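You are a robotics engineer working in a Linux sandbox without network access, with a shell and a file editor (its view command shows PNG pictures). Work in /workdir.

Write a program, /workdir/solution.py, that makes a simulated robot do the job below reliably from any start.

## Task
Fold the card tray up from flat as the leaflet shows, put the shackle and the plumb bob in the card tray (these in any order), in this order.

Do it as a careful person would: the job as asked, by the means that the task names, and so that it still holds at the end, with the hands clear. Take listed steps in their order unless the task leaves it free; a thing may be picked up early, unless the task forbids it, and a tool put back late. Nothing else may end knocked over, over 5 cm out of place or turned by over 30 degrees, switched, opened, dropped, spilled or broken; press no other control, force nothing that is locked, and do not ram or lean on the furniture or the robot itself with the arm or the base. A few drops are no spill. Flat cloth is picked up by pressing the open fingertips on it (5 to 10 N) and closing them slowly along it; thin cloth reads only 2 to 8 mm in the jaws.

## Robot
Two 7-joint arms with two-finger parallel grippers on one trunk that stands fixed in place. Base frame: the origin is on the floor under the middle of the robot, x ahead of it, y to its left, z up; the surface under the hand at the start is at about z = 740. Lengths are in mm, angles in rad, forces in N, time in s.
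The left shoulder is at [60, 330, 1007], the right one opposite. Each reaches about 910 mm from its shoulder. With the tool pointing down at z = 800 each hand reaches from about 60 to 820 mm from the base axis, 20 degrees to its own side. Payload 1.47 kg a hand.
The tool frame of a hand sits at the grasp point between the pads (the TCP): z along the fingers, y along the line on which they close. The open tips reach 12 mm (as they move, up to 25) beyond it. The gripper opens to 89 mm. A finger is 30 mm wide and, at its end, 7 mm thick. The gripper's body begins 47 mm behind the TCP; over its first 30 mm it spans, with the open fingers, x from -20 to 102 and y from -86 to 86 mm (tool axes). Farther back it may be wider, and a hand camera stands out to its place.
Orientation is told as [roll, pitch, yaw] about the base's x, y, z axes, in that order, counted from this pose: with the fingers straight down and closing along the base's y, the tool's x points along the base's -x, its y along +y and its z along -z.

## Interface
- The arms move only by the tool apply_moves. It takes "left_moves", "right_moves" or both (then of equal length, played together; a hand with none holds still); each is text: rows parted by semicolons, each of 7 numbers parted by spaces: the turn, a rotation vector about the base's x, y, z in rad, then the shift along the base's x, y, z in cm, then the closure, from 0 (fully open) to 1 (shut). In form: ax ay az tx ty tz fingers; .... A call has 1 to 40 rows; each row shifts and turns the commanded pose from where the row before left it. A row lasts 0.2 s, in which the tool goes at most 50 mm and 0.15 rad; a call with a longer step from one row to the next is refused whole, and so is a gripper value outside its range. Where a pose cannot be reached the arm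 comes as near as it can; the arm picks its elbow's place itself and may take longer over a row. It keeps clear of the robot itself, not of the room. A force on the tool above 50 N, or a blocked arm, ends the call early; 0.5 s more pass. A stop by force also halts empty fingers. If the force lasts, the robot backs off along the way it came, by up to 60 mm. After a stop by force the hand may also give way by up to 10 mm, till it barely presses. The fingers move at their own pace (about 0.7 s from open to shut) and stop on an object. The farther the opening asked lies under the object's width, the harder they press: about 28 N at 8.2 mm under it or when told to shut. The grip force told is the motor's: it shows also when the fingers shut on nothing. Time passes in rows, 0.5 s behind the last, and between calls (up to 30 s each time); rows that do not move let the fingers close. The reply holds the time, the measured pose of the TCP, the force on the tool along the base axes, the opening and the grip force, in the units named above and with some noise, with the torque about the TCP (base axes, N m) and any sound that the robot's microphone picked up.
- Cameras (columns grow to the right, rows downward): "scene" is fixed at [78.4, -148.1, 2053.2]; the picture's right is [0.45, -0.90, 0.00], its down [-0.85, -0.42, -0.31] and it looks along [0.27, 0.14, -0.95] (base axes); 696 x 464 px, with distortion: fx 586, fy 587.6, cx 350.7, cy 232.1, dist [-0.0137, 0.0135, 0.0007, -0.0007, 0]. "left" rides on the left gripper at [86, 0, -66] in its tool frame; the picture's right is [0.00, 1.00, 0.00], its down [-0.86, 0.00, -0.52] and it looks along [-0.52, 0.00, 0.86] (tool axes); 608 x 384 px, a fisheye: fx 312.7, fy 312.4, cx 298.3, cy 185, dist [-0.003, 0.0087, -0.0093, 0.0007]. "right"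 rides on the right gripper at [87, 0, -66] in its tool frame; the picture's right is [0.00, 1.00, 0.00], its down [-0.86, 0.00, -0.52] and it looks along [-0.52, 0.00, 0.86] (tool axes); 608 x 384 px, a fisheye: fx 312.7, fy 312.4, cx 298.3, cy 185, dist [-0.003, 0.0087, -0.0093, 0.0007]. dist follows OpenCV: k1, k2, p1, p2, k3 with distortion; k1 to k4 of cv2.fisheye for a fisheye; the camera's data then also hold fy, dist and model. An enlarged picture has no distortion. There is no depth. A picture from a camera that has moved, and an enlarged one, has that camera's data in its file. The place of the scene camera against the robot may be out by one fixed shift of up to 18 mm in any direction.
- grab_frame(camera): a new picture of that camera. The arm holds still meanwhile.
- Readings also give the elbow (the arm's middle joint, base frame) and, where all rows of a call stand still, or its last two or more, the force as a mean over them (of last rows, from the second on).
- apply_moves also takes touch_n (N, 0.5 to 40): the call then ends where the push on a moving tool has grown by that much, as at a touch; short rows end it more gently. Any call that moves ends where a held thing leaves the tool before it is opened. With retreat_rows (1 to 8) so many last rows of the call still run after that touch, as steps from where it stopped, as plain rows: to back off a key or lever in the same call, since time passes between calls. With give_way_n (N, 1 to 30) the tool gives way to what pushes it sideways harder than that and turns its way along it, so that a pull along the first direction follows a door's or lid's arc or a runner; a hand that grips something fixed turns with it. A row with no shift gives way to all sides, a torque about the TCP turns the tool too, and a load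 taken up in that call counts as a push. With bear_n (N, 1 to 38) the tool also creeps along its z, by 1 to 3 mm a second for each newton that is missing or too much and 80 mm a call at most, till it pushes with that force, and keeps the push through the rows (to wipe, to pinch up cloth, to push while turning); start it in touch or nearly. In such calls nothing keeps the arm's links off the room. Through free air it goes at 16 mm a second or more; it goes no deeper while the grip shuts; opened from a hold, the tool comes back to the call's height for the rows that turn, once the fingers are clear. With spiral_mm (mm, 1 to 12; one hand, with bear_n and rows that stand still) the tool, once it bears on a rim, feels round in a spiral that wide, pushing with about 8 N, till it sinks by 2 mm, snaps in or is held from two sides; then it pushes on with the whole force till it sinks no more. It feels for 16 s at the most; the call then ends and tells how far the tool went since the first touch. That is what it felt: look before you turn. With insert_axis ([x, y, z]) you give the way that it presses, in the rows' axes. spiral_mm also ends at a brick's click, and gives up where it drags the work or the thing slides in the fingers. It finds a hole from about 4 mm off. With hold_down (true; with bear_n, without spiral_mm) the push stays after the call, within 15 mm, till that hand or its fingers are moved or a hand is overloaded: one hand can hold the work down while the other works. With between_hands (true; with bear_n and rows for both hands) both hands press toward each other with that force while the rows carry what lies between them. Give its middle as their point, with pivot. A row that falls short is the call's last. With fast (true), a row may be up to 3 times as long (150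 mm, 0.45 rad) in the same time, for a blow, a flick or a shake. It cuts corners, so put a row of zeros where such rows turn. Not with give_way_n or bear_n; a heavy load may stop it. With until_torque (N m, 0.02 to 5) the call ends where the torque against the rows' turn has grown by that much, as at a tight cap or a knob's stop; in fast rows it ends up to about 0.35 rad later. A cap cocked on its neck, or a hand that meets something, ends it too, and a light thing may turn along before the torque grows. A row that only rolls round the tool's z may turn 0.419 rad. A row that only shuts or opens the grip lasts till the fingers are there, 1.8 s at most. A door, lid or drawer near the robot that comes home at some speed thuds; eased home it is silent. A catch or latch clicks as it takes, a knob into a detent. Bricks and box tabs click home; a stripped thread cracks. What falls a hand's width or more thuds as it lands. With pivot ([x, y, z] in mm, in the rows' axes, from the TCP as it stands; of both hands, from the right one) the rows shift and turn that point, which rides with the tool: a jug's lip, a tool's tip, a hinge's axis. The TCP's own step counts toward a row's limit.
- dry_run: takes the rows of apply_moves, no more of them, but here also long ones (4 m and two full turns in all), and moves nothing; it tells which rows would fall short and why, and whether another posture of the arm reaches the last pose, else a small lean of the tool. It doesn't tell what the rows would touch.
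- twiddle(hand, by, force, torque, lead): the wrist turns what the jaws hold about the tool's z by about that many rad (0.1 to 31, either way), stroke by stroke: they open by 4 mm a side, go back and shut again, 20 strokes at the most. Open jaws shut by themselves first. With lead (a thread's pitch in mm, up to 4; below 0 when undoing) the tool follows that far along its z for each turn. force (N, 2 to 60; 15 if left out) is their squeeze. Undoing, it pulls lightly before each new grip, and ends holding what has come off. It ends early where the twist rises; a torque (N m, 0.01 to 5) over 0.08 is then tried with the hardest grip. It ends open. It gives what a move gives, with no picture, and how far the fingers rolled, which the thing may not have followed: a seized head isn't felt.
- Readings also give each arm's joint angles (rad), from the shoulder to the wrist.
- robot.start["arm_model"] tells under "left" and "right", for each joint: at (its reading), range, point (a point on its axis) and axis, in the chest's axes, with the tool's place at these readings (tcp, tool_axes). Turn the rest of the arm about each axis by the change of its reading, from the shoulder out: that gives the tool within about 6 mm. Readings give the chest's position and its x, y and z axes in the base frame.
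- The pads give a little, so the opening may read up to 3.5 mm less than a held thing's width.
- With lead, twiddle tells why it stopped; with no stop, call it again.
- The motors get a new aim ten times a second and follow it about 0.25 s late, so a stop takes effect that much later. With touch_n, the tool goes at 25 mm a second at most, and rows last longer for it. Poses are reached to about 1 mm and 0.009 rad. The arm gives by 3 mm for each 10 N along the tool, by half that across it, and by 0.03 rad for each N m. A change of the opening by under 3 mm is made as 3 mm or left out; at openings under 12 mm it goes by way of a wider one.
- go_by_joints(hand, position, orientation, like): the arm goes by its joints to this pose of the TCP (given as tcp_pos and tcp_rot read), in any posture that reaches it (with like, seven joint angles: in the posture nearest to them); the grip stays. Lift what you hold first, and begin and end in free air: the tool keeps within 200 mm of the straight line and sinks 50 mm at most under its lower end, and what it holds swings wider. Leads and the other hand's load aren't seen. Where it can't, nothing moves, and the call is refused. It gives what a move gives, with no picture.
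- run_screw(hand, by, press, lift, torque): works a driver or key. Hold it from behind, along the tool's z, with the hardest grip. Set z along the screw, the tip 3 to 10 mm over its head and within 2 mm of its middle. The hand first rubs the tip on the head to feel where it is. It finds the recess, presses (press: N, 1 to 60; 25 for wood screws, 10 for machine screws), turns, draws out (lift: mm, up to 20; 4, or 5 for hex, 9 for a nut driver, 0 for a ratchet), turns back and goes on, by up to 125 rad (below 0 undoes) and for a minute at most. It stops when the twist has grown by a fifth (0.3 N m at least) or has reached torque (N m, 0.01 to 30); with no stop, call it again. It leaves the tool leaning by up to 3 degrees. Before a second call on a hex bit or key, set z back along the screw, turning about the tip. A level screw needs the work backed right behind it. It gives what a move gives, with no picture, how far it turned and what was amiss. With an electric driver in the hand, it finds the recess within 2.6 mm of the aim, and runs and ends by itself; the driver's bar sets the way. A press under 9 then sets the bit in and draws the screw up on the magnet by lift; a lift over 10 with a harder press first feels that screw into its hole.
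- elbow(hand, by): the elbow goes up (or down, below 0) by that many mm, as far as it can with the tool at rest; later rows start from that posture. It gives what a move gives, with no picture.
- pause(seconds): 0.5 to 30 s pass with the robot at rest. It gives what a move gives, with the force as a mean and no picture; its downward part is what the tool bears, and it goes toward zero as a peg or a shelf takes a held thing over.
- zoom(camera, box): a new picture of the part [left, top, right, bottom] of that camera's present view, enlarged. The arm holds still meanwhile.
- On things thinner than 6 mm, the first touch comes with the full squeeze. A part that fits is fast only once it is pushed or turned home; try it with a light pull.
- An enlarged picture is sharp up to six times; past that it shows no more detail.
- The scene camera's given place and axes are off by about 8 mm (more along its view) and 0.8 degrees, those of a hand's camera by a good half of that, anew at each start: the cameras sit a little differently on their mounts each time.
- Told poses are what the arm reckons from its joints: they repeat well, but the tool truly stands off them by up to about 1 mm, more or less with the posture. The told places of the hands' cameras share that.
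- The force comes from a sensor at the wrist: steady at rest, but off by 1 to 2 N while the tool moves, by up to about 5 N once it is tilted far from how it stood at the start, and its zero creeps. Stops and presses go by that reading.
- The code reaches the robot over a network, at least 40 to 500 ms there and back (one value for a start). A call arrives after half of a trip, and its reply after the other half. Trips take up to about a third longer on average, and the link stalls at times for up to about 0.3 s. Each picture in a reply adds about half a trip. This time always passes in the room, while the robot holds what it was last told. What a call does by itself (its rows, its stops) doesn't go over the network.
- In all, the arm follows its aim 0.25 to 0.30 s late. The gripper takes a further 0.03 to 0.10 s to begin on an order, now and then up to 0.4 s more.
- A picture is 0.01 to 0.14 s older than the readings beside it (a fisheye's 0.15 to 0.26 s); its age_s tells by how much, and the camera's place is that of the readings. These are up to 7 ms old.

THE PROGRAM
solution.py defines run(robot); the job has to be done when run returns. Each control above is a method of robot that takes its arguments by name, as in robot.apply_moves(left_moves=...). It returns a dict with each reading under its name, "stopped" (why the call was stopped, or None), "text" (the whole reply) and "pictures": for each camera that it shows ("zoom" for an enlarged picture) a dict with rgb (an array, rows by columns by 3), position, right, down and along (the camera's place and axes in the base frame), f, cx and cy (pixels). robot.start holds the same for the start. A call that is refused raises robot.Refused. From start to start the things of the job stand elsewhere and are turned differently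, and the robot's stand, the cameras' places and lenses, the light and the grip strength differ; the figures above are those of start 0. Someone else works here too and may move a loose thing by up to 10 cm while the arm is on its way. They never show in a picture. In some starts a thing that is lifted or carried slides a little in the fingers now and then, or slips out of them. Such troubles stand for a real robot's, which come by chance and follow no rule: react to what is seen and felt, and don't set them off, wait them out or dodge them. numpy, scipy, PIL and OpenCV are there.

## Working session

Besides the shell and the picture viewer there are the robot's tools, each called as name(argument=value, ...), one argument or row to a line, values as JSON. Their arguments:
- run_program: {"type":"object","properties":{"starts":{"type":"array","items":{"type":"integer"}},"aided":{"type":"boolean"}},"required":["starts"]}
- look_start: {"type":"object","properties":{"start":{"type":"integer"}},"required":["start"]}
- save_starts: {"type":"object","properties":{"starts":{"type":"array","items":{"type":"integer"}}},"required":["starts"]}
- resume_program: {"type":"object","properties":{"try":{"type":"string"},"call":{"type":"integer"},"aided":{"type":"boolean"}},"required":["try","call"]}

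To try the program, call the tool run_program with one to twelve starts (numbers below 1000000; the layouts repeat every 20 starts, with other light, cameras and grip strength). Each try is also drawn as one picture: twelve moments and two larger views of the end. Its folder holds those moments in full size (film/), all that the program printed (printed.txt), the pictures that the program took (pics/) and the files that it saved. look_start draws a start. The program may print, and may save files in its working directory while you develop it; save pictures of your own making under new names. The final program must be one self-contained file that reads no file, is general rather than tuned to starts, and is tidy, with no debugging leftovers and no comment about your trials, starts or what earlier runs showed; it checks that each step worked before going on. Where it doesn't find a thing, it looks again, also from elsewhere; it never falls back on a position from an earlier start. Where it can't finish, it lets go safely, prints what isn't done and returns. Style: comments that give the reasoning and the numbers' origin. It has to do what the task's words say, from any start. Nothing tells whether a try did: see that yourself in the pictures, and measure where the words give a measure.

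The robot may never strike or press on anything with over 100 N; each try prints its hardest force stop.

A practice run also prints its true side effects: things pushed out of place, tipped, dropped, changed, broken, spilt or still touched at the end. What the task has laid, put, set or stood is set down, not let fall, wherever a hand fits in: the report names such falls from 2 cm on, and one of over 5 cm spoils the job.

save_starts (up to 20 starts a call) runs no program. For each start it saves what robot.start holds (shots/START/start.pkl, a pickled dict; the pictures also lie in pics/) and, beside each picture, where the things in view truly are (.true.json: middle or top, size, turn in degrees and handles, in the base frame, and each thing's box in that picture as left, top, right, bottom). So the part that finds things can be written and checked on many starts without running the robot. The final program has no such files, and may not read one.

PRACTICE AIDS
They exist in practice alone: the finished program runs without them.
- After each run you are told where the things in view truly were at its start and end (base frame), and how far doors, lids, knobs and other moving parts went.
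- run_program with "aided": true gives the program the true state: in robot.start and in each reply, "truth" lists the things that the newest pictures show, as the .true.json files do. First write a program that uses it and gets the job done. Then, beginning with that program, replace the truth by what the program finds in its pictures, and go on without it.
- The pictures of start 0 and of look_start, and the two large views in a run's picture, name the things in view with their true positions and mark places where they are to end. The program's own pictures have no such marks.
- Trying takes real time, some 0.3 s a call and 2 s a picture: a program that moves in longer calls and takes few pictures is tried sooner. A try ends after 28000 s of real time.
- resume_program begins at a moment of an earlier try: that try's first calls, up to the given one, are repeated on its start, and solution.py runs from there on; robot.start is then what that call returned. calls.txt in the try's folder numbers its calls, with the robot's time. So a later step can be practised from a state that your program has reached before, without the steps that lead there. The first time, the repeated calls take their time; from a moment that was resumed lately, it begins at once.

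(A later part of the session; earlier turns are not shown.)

View /workdir/v/o.png

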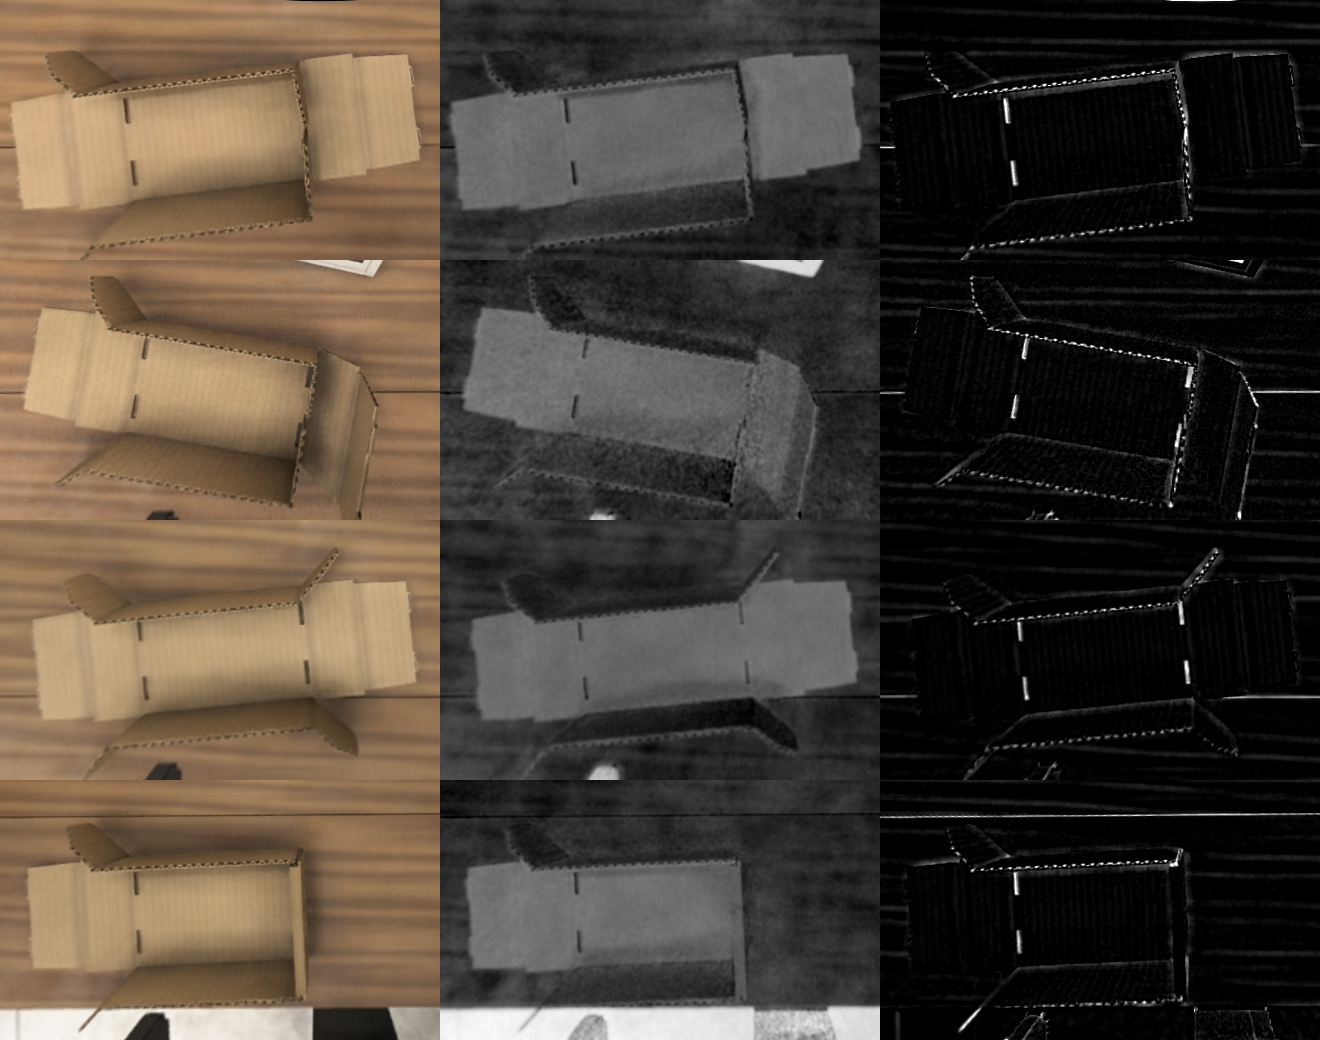

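```bash
cd /workdir; ls; ls src dev runs; cat mk; cat src/a_core.py
```

```text
__pycache__
dev
mk
mont
pics
runs
shots
solution.py
src
start0
v
dev:
aid.py
cam.py
e1.py
e2.py
e3.py
e4.py
e5.py
e6.py
e7.py
e8.py
e9.py
edges.py
kin.py
lg.py
lib0.py
lib1.py
lib2.py
q.py
r.py
sheet.py
t1.py
t2.py
t3.py
t4.py
t5.py
t6.py
truth.py
x.py

runs:
002_start4
003_start4
004_start4
005_start4
006_start4
007_start4
008_start4
009_start4
010_start4
011_start4
012_start4
013_start4
014_start4
015_start4
016_start4
017_start4
018_start4
019_start4
020_start4
021_start4
022_start4
023_start4
024_start4
025_start4
026_start4
027_start4
028_start4
029_start10
030_start12
031_start12
032_start3
033_start3
034_start11
034_start15
034_start3
034_start5
035_start11
035_start15
035_start3
035_start5
036_start15
037_start15
038_start15
039_start23
039_start25
039_start31
039_start36
040_start25

src:
a_core.py
c_plan.py
d_fold.py
e_load.py
#!/bin/bash
cd /workdir; cat "$@" > solution.py; python3 -m py_compile solution.py
"""Fold the card tray up from flat, then put the shackle and the plumb bob into it.

Lengths are in mm, angles in degrees. A hand's pose is the vector
[x, y, z, yaw, lean_x, lean_y, gap]: the TCP, the turn about the fingers' axis, how far the
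gripper's body leans toward +x and +y, and the opening.
"""
import re

import cv2
import numpy as np
from scipy.spatial.transform import Rotation

HANDS = ('left', 'right')
OPEN = 88.8                       # the widest opening
TIP = 7.0                         # thickness of a fingertip
PIN_FORCE = 25.                   # its friction holds the 10 N that the card is creased with
FINGERS_DOWN = np.diag([-1., 1., -1.])
LEFT_SHOULDER, RIGHT_SHOULDER = np.array([60., 330.]), np.array([60., -330.])
REACH = 725.                      # from a shoulder to a wrist over the table, seen from above

# The hands' usual yaws; each wrist can turn about 150 degrees to either side of them.
LEFT_YAW = 270.                   # left hand, closing across the tray, camera out to the left
WALL_YAW = -90.                   # right hand, closing across the tray
END_YAW = -180.                   # right hand, closing along the tray, camera on the far side

# The blank, measured in top views of it. Tray frame: x across (away from the robot), y along
# (to the left), z up from the table. The hinges lie in the middle of the card's thickness.
CARD = 3.1
WALL_HINGE, WALL = 56.5, 48.0     # long walls
EAR_HINGE = 85.0
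END_HINGE, OUTER, RIDGE, INNER = 89.0, 47.2, 7.0, 47.3    # the three panels of an end flap
BLANK_END = END_HINGE + OUTER + RIDGE + INNER
BOARD_HALF, BOARD_THICK = np.array([60., 110.]), 9.0


class Failed(Exception):
    """A step did not come out as planned."""


def cos(angle):
    return np.cos(np.radians(angle))


def sin(angle):
    return np.sin(np.radians(angle))


def wrap(angle, period=360.):
    return (angle + period / 2) % period - period / 2


def spin(points, angle):
    """Points (..., 2) turned about the origin; the angle broadcasts over the leading axes."""
    points = np.asarray(points, float)
    x, y = points[..., 0], points[..., 1]
    return np.stack([x * cos(angle) - y * sin(angle), x * sin(angle) + y * cos(angle)], -1)


def tool_axes(yaw, lean_x=0., lean_y=0.):
    lean = Rotation.from_rotvec(np.radians([-lean_y, lean_x, 0.]))
    return (lean * Rotation.from_rotvec([0., 0., np.radians(yaw)])).as_matrix() @ FINGERS_DOWN


def finger_reach(gap):
    """How far the tips stand beyond the TCP: they swing on links of 55 mm."""
    return np.sqrt(55. ** 2 - (gap / 2 - 9.) ** 2) - 29.5


def changed(pose, up=0., gap=None):
    """The same pose, higher or with another opening."""
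    return np.r_[pose[:2], pose[2] + up, pose[3:6], pose[6] if gap is None else gap]


class Frame:
    """A frame that lies on the table."""

    def __init__(self, x, y, yaw, z):
        self.xy, self.yaw, self.z = np.array([x, y], float), float(yaw), float(z)

    def to_base(self, points):
        points = np.asarray(points, float)
        return np.concatenate([self.xy + spin(points, self.yaw), self.z + points[..., 2:]], -1)

    def pose(self, point, yaw, lean=(0, 0), gap=0., side=None, back=0.):
        """The pose that has the middle between the fingertips at the point. With side, the point
        is the pad's lower edge of the finger that lies that way, or `back` mm behind that pad."""
        lean = spin(lean, self.yaw)
        axes = tool_axes(yaw + self.yaw, *lean)
        offset = 0.
        if side is not None:
            offset = np.sign(axes[:2, 1] @ spin(side, self.yaw)) * (gap / 2 + back)
        tcp = self.to_base(point) - axes @ [0., offset, finger_reach(gap)]
        return np.r_[tcp, yaw + self.yaw, lean, gap]


class Arms:
    """Moves the hands through poses and keeps track of where they are told to be."""

    def __init__(self, robot):
        self.robot = robot
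        self.reading = robot.start
        self.aim = {hand: np.r_[np.zeros(6), OPEN] for hand in HANDS}
        self.clicks = 0
        self.carrying = False
        self.leaning = None       # the hand that pins the card
        self.take_measured(HANDS)

    def gap(self, hand):
        return self.reading[hand + '_finger_gap']

    def force(self, hand):
        return np.array(self.reading.get(hand + '_mean force', self.reading[hand + '_force']))

    def take_measured(self, hands):
        for hand in hands:
            axes = Rotation.from_euler('xyz', self.reading[hand + '_tcp_rot']).as_matrix()
            up = axes[:, 2]
            lean = up[:2] * np.degrees(np.arctan2(np.hypot(*up[:2]), up[2])) / max(np.hypot(*up[:2]), 1e-9)
            twist = (tool_axes(0., *lean) @ FINGERS_DOWN).T @ axes
            yaw, before = np.degrees(np.arctan2(twist[1, 0], twist[0, 0])), self.aim[hand]
            self.aim[hand] = np.r_[self.reading[hand + '_tcp_pos'], before[3] + wrap(yaw - before[3]), lean, before[6]]

    def settle_posture(self):
        """An arm may begin with its elbow swung round and its wrist wound to the other end. From
        these postures (elbow up, wrist in mid range) rows alone reach every pose of the job. The
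        right hand goes out and inward, which takes its elbow away from the wall at that side."""
        for hand, position, like in (('left', [360., 420., 1050.], [-0.4, -0.5, 0.1, 2.3, 0.1, 1.3, 1.2]),
                                     ('right', [470., 40., 1060.], [0.8, 0.2, -0.1, 1.5, 0., 1.4, -0.9])):
            self.reading = self.robot.go_by_joints(hand=hand, position=position, orientation=[0., 0., -np.pi / 2], like=like)
            self.aim[hand][3] = LEFT_YAW if hand == 'left' else WALL_YAW
            self.take_measured([hand])
            if self.reading['stopped']:
                raise Failed(self.reading['stopped'])

    def _rows(self, paths, step, rest):
        """Cuts the paths into rows. Gives each hand's poses and the leg that each row is part of."""
        now = {hand: self.aim[hand] for hand in paths}
        poses, legs = {hand: [] for hand in paths}, []
        for leg in range(max(len(path) for path in paths.values())):
            goal = {hand: path[min(leg, len(path) - 1)] for hand, path in paths.items()}
            # A row may turn 0.15 rad; 7.5 degrees stay below that.
            count = max(max(np.linalg.norm(goal[h][:3] - now[h][:3]) / step,
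                            np.linalg.norm(goal[h][3:6] - now[h][3:6]) / 7.5) for h in paths)
            count = max(1, int(np.ceil(count)))
            for hand in paths:
                poses[hand] += [changed(now[hand] + (goal[hand] - now[hand]) * (i + 1) / count, gap=goal[hand][6])
                                for i in range(count)]
            legs += [leg] * count
            now = goal
        return {hand: poses[hand] + [now[hand]] * rest for hand in paths}, legs + legs[-1:] * rest

    def _text(self, hand, poses):
        rows = []
        for a, b in zip([self.aim[hand]] + poses, poses):
            turn = Rotation.from_matrix(tool_axes(*b[3:6]) @ tool_axes(*a[3:6]).T).as_rotvec()
            row = np.r_[turn, (b[:3] - a[:3]) / 10, np.clip(1 - b[6] / OPEN, 0, 1)]
            rows.append(' '.join('%.5f' % value for value in row))
        return ';'.join(rows)

    def move(self, left=None, right=None, step=40., rest=0, **options):
        """Takes the hands through their poses together, by `step` mm a row at most, and then
        keeps still for `rest` rows. Gives True where touch_n ended the move."""
        paths = {hand: np.atleast_2d(path) for hand, path in zip(HANDS, (left, right)) if path is not None}
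        if self.leaning in paths:
            self.leaning = None
        poses, legs = self._rows(paths, step, rest)
        for first in range(0, len(legs), 40):
            part = {hand: poses[hand][first:first + 40] for hand in paths}
            reply = self.robot.apply_moves(**{h + '_moves': self._text(h, part[h]) for h in paths}, **options)
            self.reading = reply
            self.clicks += sum(line.count('click') for line in reply['text'].split('\n') if 'heard' in line)
            for hand in paths:
                self.aim[hand] = part[hand][-1]
            stopped, short = reply['stopped'], re.search(r'.*out of reach.*', reply['text'])
            if stopped or short or 'bear_n' in options:
                self.take_measured(HANDS if stopped else paths)
            if short:
                raise Failed(short.group(0))
            if not stopped:
                continue
            touched = 'as much as was asked' in stopped
            # Card that slides off an open finger counts as a lost load, which is no harm.
            if not touched and ('held thing' not in stopped or self.carrying):
                raise Failed(stopped)
            if self.leaning:      # a stop sets both hands' aims to where they are
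                self.lean_on(self.leaning)
            if touched:
                return True
            leg = legs[min(first + int(re.search(r'row (\d+)', stopped).group(1)), len(legs)) - 1]
            return self.move(**{hand: path[min(leg, len(path) - 1):] for hand, path in paths.items()},
                             step=step, rest=rest, **options)
        return False

    def travel(self, left=None, right=None):
        """A move that ends in free air, where the measured pose is the one to go on from."""
        self.move(left, right, rest=2)
        self.take_measured([hand for hand, path in zip(HANDS, (left, right)) if path is not None])

    def press(self, hands, force):
        """The hands sink straight down till each bears with that force."""
        self.move(**{hand: self.aim[hand] for hand in hands}, rest=2, bear_n=force, insert_axis=[0, 0, -1])

    def lean_on(self, hand):
        """A hand that touches the card bears down on it and stays so. Its aim is left under the
        surface and the arm's own give (0.3 mm for each N) makes the force, which is steadier than
        a controlled push. The arm also bends sideways; that push is taken off the card."""
        self.leaning = None
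        for _ in range(5):
            lack = np.array([0, 0, PIN_FORCE]) - self.force(hand)
            if np.abs(lack).max() < 3.5:
                break
            self.move(**{hand: self.aim[hand] - np.r_[lack * (0.4, 0.4, 0.33), 0, 0, 0, 0]}, step=3, rest=3)
        self.leaning = hand

    def rise(self, hands, z):
        """Straight up, gently at first, till the TCPs are at least at height z."""
        if self.leaning in hands:     # first the arm unbends, or the finger would drag the card
            hand = self.leaning
            self.move(**{hand: np.r_[self.reading[hand + '_tcp_pos'], self.aim[hand][3:]]}, step=4)
        self.travel(**{hand: [changed(self.aim[hand], up) for up in (8, 16, max(16, z - self.aim[hand][2]))]
                       for hand in hands})

    def feel_table(self, hand, pose, depth=12.):
        """Lowers a hand from its pose till it touches; gives how far it sank."""
        if not self.move(**{hand: changed(pose, -depth)}, step=3, touch_n=3):
            raise Failed('the finger did not meet the table')
        return pose[2] - self.aim[hand][2]
```

```bash
cd /workdir; cat src/c_plan.py src/d_fold.py
```

```text
# ---------------------------------------------------------------------------------------------
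# Where on the table to work

def along_outline(corners, spacing):
    corners = np.asarray(corners, float)
    return np.vstack([np.linspace(a, b, int(np.linalg.norm(b - a) / spacing) + 1, endpoint=False)
                      for a, b in zip(corners, np.roll(corners, -1, 0))])


QUARTER = np.array([(104.5, 85), (101, 113), (87, 138), (58, 138), (51, 193)])
HALF = np.vstack([QUARTER, QUARTER[::-1] * [-1, 1]])
OUTLINE = along_outline(np.vstack([HALF, -HALF]), 22)
DRAG_AT = 115.                    # the fingers drag the blank by the middles of its outer walls


class Table:
    """What limits the room on the table. Places are arrays (..., 3) of x, y and yaw."""

    def __init__(self, edge, leaflet, board):
        self.edge = edge          # x of the near edge
        self.leaflet = leaflet    # a frame on the leaflet's foot whose x points into it
        self.board = board

    @staticmethod
    def spots(places, points):
        return places[..., None, :2] + spin(points, places[..., None, 2])

    def off_leaflet(self, places, points):
        return -spin(self.spots(places, points) - self.leaflet.xy, -self.leaflet.yaw)[..., 0].max(-1)

    def off_board(self, places, points):
        out = np.abs(spin(self.spots(places, points) - self.board.xy, -self.board.yaw)) - BOARD_HALF
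        return (np.linalg.norm(np.maximum(out, 0), axis=-1) + np.minimum(out.max(-1), 0)).min(-1)

    def off_edge(self, places, points):
        return self.spots(places, points)[..., 0].min(-1) - self.edge

    def off_shoulder(self, places, points, shoulder=LEFT_SHOULDER):
        return np.linalg.norm(self.spots(places, points) - shoulder, axis=-1).min(-1)

    def room_for_walls(self, places):
        """The least room to spare while the long walls are folded."""
        return np.min([
            self.off_board(places, OUTLINE) - 12,
            self.off_leaflet(places, OUTLINE) - 20,
            self.off_leaflet(places, [(172, -20), (172, 50)]),    # knuckle of the hand at the far wall
            self.off_edge(places, [(-80, 0)]) - 8,                # the near wall is pressed on here
            self.off_shoulder(places, [(-187, 0), (-235, -65)]) - 190,    # right wrist past the left arm
            REACH - self.off_shoulder(places, [(205, 85)]),       # left wrist, leaning out at the far wall
            REACH - self.off_shoulder(places, [(0, 0)], RIGHT_SHOULDER),
        ], 0)

    def room_for_ends(self, places):
        """The least room to spare while the right end is folded and the tray is turned round."""
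        sweep = spin((0, 200), np.arange(0, 200, 8.))
        return np.min([
            self.off_board(places, sweep) - 12,
            self.off_board(places, [(-20, -225), (0, -225), (20, -225)]) - 10,    # finger past the flap
            self.off_leaflet(places, [(176, -150), (135, 0)]),    # hand camera at the far ear
            self.off_edge(places, [(-WALL_HINGE, -EAR_HINGE), (-WALL_HINGE, EAR_HINGE)]) - 5,
            REACH - self.off_shoulder(places, [(0, END_HINGE)], RIGHT_SHOULDER),
        ], 0)

    def best_place(self, needed, wanted=None):
        """The place with 10 mm to spare for what is needed (and for what is wanted, if that can be
        had too) that lies nearest to where both arms move most freely."""
        places = np.stack(np.meshgrid(np.arange(300., 600, 5), np.arange(0., 300, 5), np.arange(-16., 17, 4)), -1)
        places = places.reshape(-1, 3)
        cost = (((places - (440, 150, 4)) / (30, 40, 5)) ** 2).sum(1) + np.minimum(needed(places) - 10, 0) ** 2
        if wanted:
            cost += np.minimum(np.minimum(wanted(places) - 10, 0) ** 2 / 4, 20)
        return places[cost.argmin()]

    def way_to(self, start, goal):
        """Places from start to goal (either way round: the blank's ends are alike) that keep the
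        blank off the board and the leaflet, and the dragging fingers on the table."""
        random = np.random.default_rng(0)
        best = (np.inf, None)
        for end in (0., 180.):
            first = np.r_[start[:2], goal[2] + wrap(start[2] + end - goal[2])]
            if abs(first[2] - goal[2]) > 125:
                continue
            straight = np.linspace(first, goal, 4)
            ways = np.repeat(straight[None], 600, 0)
            ways[1:, 1:3] += random.normal(size=(599, 2, 3)) * random.uniform(0, 1, (599, 1, 1)) * (50, 60, 15)
            dense = np.concatenate([np.linspace(ways[:, i], ways[:, i + 1], 7, axis=1)[:, 1:] for i in range(3)], 1)
            lack = [self.off_board(dense, OUTLINE) - 25, self.off_leaflet(dense, OUTLINE) - 25,
                    self.off_edge(dense, [(0, DRAG_AT), (0, -DRAG_AT)]) - 25,
                    (self.off_shoulder(dense, [(0, DRAG_AT)]) - 270) / 3]
            length = np.linalg.norm(np.diff(ways, axis=1) * (1, 1, 2), axis=-1).sum(1)
            cost = (np.minimum(lack, 0) ** 2).sum(0).mean(1) * 3 + length
            if cost.min() < best[0]:
                best = (cost.min(), ways[cost.argmin()])
        return best[1]


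# ---------------------------------------------------------------------------------------------
# Folding
#
# A crease is springy up to about 15 degrees and keeps about 0.6 of what it is bent beyond that,
# a little more when it is held there. So each panel is bent well past its angle. One shut hand
# always pins the card to the table while the other works, and fingers push with their pads or
# shut against each other, because an open finger curls when it is pushed on its back.

HIGH = 150.                       # TCP height that clears a standing end flap (105 mm)
FAR, NEAR = 1, -1


class Folder:
    """The single moves of the folding. Each begins and ends with both hands in the air."""

    def __init__(self, arms):
        self.arms = arms

    def park_left(self, tray):
        self.arms.travel(left=np.r_[360., tray.xy[1] + 300, tray.z + 230, LEFT_YAW, 0, 0, 0])

    def come_over(self, hand, tray, pose):
        """From the air to 60 mm over a pose, by way of a height that clears the card."""
        self.arms.travel(**{hand: [changed(pose, max(60, tray.z + HIGH - pose[2])), changed(pose, 60)]})

    def pin(self, hand, tray, x, y, yaw, lean):
        # A leaning tip hangs lower with its corner, which is 12 mm from its middle at most.
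        pose = tray.pose((x, y, CARD + 4 + 12 * sin(np.hypot(*lean))), yaw, lean)
        self.come_over(hand, tray, pose)
        self.arms.move(**{hand: [changed(pose, 10), pose]}, step=25, rest=1)
        self.arms.press([hand], 12)
        self.arms.lean_on(hand)

    def let_go(self, tray):
        self.arms.rise(HANDS, tray.z + HIGH)
        self.park_left(tray)

    def drag(self, tray, way):
        """Slides the blank along a way under two shut fingertips."""
        def fingers(place, z):
            frame = Frame(*place, tray.z)
            spots = frame.to_base([(0, DRAG_AT, z), (0, -DRAG_AT, z)])
            # The left wrist leans away from its shoulder where the arm would fold up too far.
            away = spots[0, :2] - LEFT_SHOULDER
            lean = np.clip((310 - np.linalg.norm(away)) / 4.5, 0, 18) * away / np.linalg.norm(away)
            base = Frame(0, 0, 0, 0)
            return base.pose(spots[0], LEFT_YAW, lean), base.pose(spots[1], WALL_YAW)

        left, right = fingers(way[0], CARD + 6)
        self.come_over('right', tray, right)
        self.come_over('left', tray, left)
        self.arms.move([changed(left, 10), left], [changed(right, 10), right], step=25, rest=1)
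        self.arms.press(HANDS, 8)
        places = np.vstack([np.linspace(a, b, int(abs(b[2] - a[2]) / 8) + 2)[1:] for a, b in zip(way, way[1:])])
        left_way, right_way = np.moveaxis([fingers(place, CARD + 6) for place in places], 1, 0)
        # Aiming 1.5 mm deeper still keeps the tips on the card whichever way the arms bend.
        self.arms.move(left_way + changed(self.arms.aim['left'], -1.5) - left,
                       right_way + changed(self.arms.aim['right'], -1.5) - right, step=10, rest=1)
        self.let_go(tray)

    def bite(self, hand, pose_at, outward, force):
        """Slides a pad that rests on the table against the card's edge till it bears with that
        force. Gives how much farther in than planned that is; the pad gives about 1 mm for each N."""
        idle, extra = self.arms.force(hand)[:2], 0.
        for _ in range(5):
            self.arms.move(**{hand: pose_at(extra)}, step=4, rest=3)
            lack = force - (self.arms.force(hand)[:2] - idle) @ outward
            if abs(lack) < 1:
                break
            extra += np.clip(0.9 * lack, -2, 3)
        if lack > force / 2:
            raise Failed('the pad did not meet the edge of the card')
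        return extra

    def crease_near_wall(self, tray, harder):
        """No finger gets under flat card. So the right hand pins the near wall, and the left pad
        presses on the blank's far edge and swings the whole blank up by friction. The near wall
        then stands about 20 degrees off the table."""
        def pad(x, z, lean=8):
            return tray.pose((x, 0, z), LEFT_YAW, (lean, 0), 44, side=(1, 0))

        def swung(angle, squeeze):
            radius = 2 * WALL_HINGE + WALL - 0.5 - squeeze
            return pad(radius * cos(angle) - WALL_HINGE, floor + radius * sin(angle), 8 + 0.3 * angle)

        arms = self.arms
        self.pin('right', tray, -80, 0, WALL_YAW, (-15, 0))
        self.come_over('left', tray, pad(113, 7))
        arms.move(left=pad(113, 7), step=25, rest=1)
        floor = 7 - arms.feel_table('left', pad(113, 7)) - 0.3
        extra = self.bite('left', lambda more: swung(0, 5 + more), spin((1, 0), tray.yaw), 5 + harder)
        arms.move(left=[swung(angle, by + extra) for angle, by in ((3, 6), (8, 9), (15, 10))], step=6)
        arms.move(left=[swung(angle, by + extra) for angle, by in ((25, 10), (35, 9), (45, 8), (55, 7), (66, 7))],
                  step=12, rest=3)
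        arms.move(left=[swung(*at) for at in ((50, 8), (35, 6), (20, 4), (10, 0), (8, -12))], step=15)
        self.let_go(tray)

    def crease_far_wall(self, tray):
        """The left hand pins the far wall, and the right pad goes under the raised near wall and
        swings the blank up the other way."""
        def pad(x, z):
            return tray.pose((x, 0, z), WALL_YAW, (-20, 0), 44, side=(-1, 0))

        def swung(angle, squeeze):
            # The near wall's edge leads the floor by 8 degrees and rests 15 mm up the pad.
            radius = 156 - squeeze
            return pad(WALL_HINGE - radius * cos(angle + 8) + 15 * sin(20),
                       CARD / 2 + radius * sin(angle + 8) - 15 * cos(20))

        self.come_over('right', tray, pad(-114, 8))
        self.pin('left', tray, 82, 0, LEFT_YAW, (24, 12))
        self.arms.move(right=pad(-114, 8), step=25, rest=1)
        self.arms.move(right=[swung(*at) for at in ((0, 3), (5, 4), (15, 5), (25, 5))], step=6)
        self.arms.move(right=[swung(angle, 5) for angle in (35, 45, 55, 62)], step=12, rest=3)
        self.arms.move(right=[swung(*at) for at in ((50, 8), (35, 6), (20, 4), (10, 0), (8, -12))], step=15)
        self.let_go(tray)

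    def raise_wall(self, tray, side, seconds):
        """A shut finger turns a creased long wall over onto the floor (160 degrees) and bears on
        it; it then springs back to about upright. The finger's back slopes by 23 degrees, so
        that lean sets it plumb. Each hand also leans to its own side to keep off the other arm."""
        worker, yaw, lean = ('left', LEFT_YAW, (23, 22)) if side == FAR else ('right', WALL_YAW, (-27, -14))

        def finger(x, z):
            return tray.pose((side * x, 0, z), yaw, lean, side=(-side, 0), back=TIP)

        def turned(angle):
            if angle <= 85:       # the finger's back pushes the wall's edge
                return finger(WALL_HINGE - 3.5 + WALL * cos(angle), max(13, WALL * sin(angle) - 12))
            # Past upright the tip rides on the wall's outer face, 38 mm from the hinge.
            return finger(WALL_HINGE + 38 * cos(angle) + 1.5 * sin(angle), 4.5 + 38 * sin(angle) - 1.5 * cos(angle))

        if side == FAR:
            self.pin('right', tray, -14, -5, WALL_YAW, (-24, 0))
            self.come_over(worker, tray, finger(114, 13))
        else:
            self.come_over(worker, tray, finger(114, 13))
            self.pin('left', tray, 14, 5, LEFT_YAW, (10, 22))
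        self.arms.move(**{worker: finger(114, 13)}, step=25)
        self.arms.move(**{worker: [turned(angle) for angle in (25, 40, 55, 70, 85, 100, 115, 130, 145, 150)]}, step=8)
        self.arms.move(**{worker: self.arms.aim[worker]}, rest=int(seconds * 5), bear_n=20)
        self.arms.move(**{worker: [turned(140), turned(120), finger(56, 42), finger(75, 48), finger(80, 90)]}, step=10)
        self.let_go(tray)

    def pin_for_end(self, tray):
        self.pin('left', tray, 0, 38, LEFT_YAW, (0, 12))

    def turn_ear_in(self, tray, side, top):
        """A shut finger sweeps an ear of the right end round to `top` degrees, from where it
        springs back to about square. It pushes low, 31 mm from the hinge, or the wall would tip."""
        def turned(angle, z=12):
            off = CARD / 2 + TIP * abs(sin(angle)) + 15 * abs(cos(angle))    # the tip is 30 mm wide
            point = (side * (WALL_HINGE - 31 * sin(angle) + off * cos(angle)),
                     -(EAR_HINGE + 31 * cos(angle) + off * sin(angle)), z)
            # A lean toward the robot as well would stretch the wrist out straight.
            return tray.pose(point, END_YAW, (max(0, 7 * side * cos(angle)), -22))

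        entry = tray.pose((side * 116, -114, 12), END_YAW, (0, -22))    # clear of an ear that stands out
        self.come_over('right', tray, entry)
        self.arms.move(right=entry, step=25)
        self.arms.move(right=[turned(angle) for angle in np.linspace(0, top, 12)], step=10, rest=10)
        self.arms.move(right=[turned(angle) for angle in np.linspace(top, 80, 7)] + [turned(80, 80)], step=15)

    def raise_flap(self, tray, harder):
        """A pad curls the flat flap's end up by friction, goes under it, and stands the flap up."""
        def pad(y, z, lean):
            return tray.pose((0, -y, z), END_YAW, (0, -lean), 44, side=(0, -1))

        def curled(angle, squeeze):
            radius = 50.5 - squeeze
            return pad(BLANK_END - 50.5 + radius * cos(angle), floor + radius * sin(angle), 8)

        self.come_over('right', tray, pad(200, 9, 8))
        self.arms.move(right=pad(200, 9, 8), step=25, rest=1)
        floor = 9 - self.arms.feel_table('right', pad(200, 9, 8), 14) - 0.3
        extra = self.bite('right', lambda more: curled(0, 3.5 + more), spin((0, -1), tray.yaw), 4.5 + harder)
        for angle, by in ((6, 4.5), (15, 6), (30, 7), (45, 7), (58, 7)):
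            self.arms.move(right=curled(angle, by + extra), step=4)
        self.arms.move(right=[curled(45, 5), curled(30, 2), curled(20, -8), pad(198, 4, 20)], step=8)
        over = ((183, 4), (177, 14), (167, 28), (152, 44), (130, 62), (105, 77), (85, 84), (68, 83), (55, 74), (47, 58))
        self.arms.move(right=[pad(y, z, 20) for y, z in over], step=8, rest=2)
        back = ((55, 76), (70, 88), (100, 92), (130, 88), (160, 85), (165, 115))
        self.arms.move(right=[pad(y, z, 20) for y, z in back], step=15)

    def crease_ridge(self, tray):
        """Shut fingers hold the outer wall up and wipe the narrow ridge panel over. Left to itself
        the next crease would take all of the bend, and the tabs would hang over their slots."""
        def finger(y, z, lean):
            return tray.pose((0, -y, z), END_YAW, (0, -lean), side=(0, 1), back=TIP)

        self.arms.travel(right=finger(160, 110, 24))
        self.arms.move(right=finger(150, 40, 24), step=25)
        wipe = ((120, 40, 24), (100, 44, 24), (92, 52, 24), (88, 57, 24), (84, 57, 22), (81, 55, 18),
                (79, 52, 14), (77, 50, 10), (76, 47, 6), (76, 45, 4))
        self.arms.move(right=[finger(*at) for at in wipe], step=6, rest=4)
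        pressed = self.arms.force('right')[2]
        self.arms.move(right=[finger(*at) for at in ((80, 58, 15), (95, 58, 22), (135, 55, 24), (150, 75, 28))], step=10)
        return pressed

    @staticmethod
    def astride(tray, y, z, lean, gap):
        """The right hand astride the right end wall, its outer pad at y."""
        return tray.pose((0, -y, z), END_YAW, (0, -lean), gap, side=(0, -1))

    def roll_over(self, tray):
        """One finger turns the inner wall over and down while the other keeps the outer wall up."""
        def inner(y, z, lean):
            return tray.pose((0, -y, z), END_YAW, (0, -lean), 40, side=(0, 1), back=TIP)

        self.arms.move(right=inner(150, 80, 30), rest=2)
        over = ((115, 80, 30), (90, 82, 30), (68, 78, 30), (55, 70, 26), (47, 57, 15))
        self.arms.move(right=[inner(*at) for at in over], step=8)
        down = ((92, 38, 8, 38), (91, 28, 4, 34), (91, 10, 0, 28))
        self.arms.move(right=[self.astride(tray, *at) for at in down], step=5, rest=1)

    def straddle(self, tray):
        """From the air to where roll_over ends, for an end wall that stays folded by itself."""
        self.come_over('right', tray, self.astride(tray, 96, 10, 0, 34))
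        self.arms.move(right=[self.astride(tray, *at) for at in ((96, 24, 0, 34), (93, 10, 0, 28))], step=8, rest=1)

    def latch(self, tray):
        """The hand rises as it shuts, so the pad lifts the tabs over the floor instead of wedging
        them. Sinking again with a light grip it draws them into the slots. Tells if they clicked."""
        arms, before = self.arms, self.arms.clicks
        for y, z, gap in ((91, 11, 25), (91, 14, 21), (91, 18, 17), (91, 22, 13), (90.5, 26, 9), (90.5, 27, 5.5)):
            arms.move(right=self.astride(tray, y, z, 0, gap), step=1.5, rest=2)
        for z in (16, 12, 8, 5, 2, -1, -4):       # the last of these only bend the arm
            arms.move(right=self.astride(tray, 90.5, z, 0, 5.5), step=2, rest=2)
            if arms.clicks > before or arms.force('right')[2] > 28:
                break
        arms.move(right=self.astride(tray, 90.5, 14, 0, 5.5), step=4)
        self.leave_wall(tray, 90)
        return arms.clicks > before

    def square_ridge(self, tray):
        """The tabs click with the ridge still 10 degrees up; shut fingers press it level."""
        pose = tray.pose((0, -END_HINGE + 4.5, 58), END_YAW)
        self.arms.move(right=changed(pose, 15), rest=4)
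        self.arms.move(right=pose, step=8, rest=1)
        for force in (10, 17, 24):
            self.arms.press(['right'], force)

    def turn_round(self, tray, place):
        """Lifts the tray a little by its finished right end wall and sets it down at the place with
        that end to the left."""
        arms = self.arms
        self.straddle(tray)
        arms.move(right=self.astride(tray, 90.5, 12, 0, 16), step=2, rest=2)
        grip = self.astride(tray, 88, 12, 0, 5)
        arms.move(right=grip, step=2, rest=4)
        if not 6 < arms.gap('right') < 14:
            raise Failed('the fingers did not close on the end wall')
        held_at = spin(grip[:2] - tray.xy, -tray.yaw)
        way = np.linspace(np.r_[tray.xy, tray.yaw], place + (0, 0, 180), 25)
        poses = [np.r_[at[:2] + spin(held_at, at[2]), grip[2] + 10, grip[3] + at[2] - tray.yaw, grip[4:]] for at in way]
        arms.move(right=poses[0], step=5)
        arms.move(right=poses, rest=2)
        arms.move(right=changed(poses[-1], -10), step=3, rest=1)
        self.leave_wall(tray, HIGH)

    def leave_wall(self, tray, height):
        self.arms.move(right=changed(self.arms.aim['right'], gap=34), rest=3)
        self.arms.rise(['right'], tray.z + height)
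```

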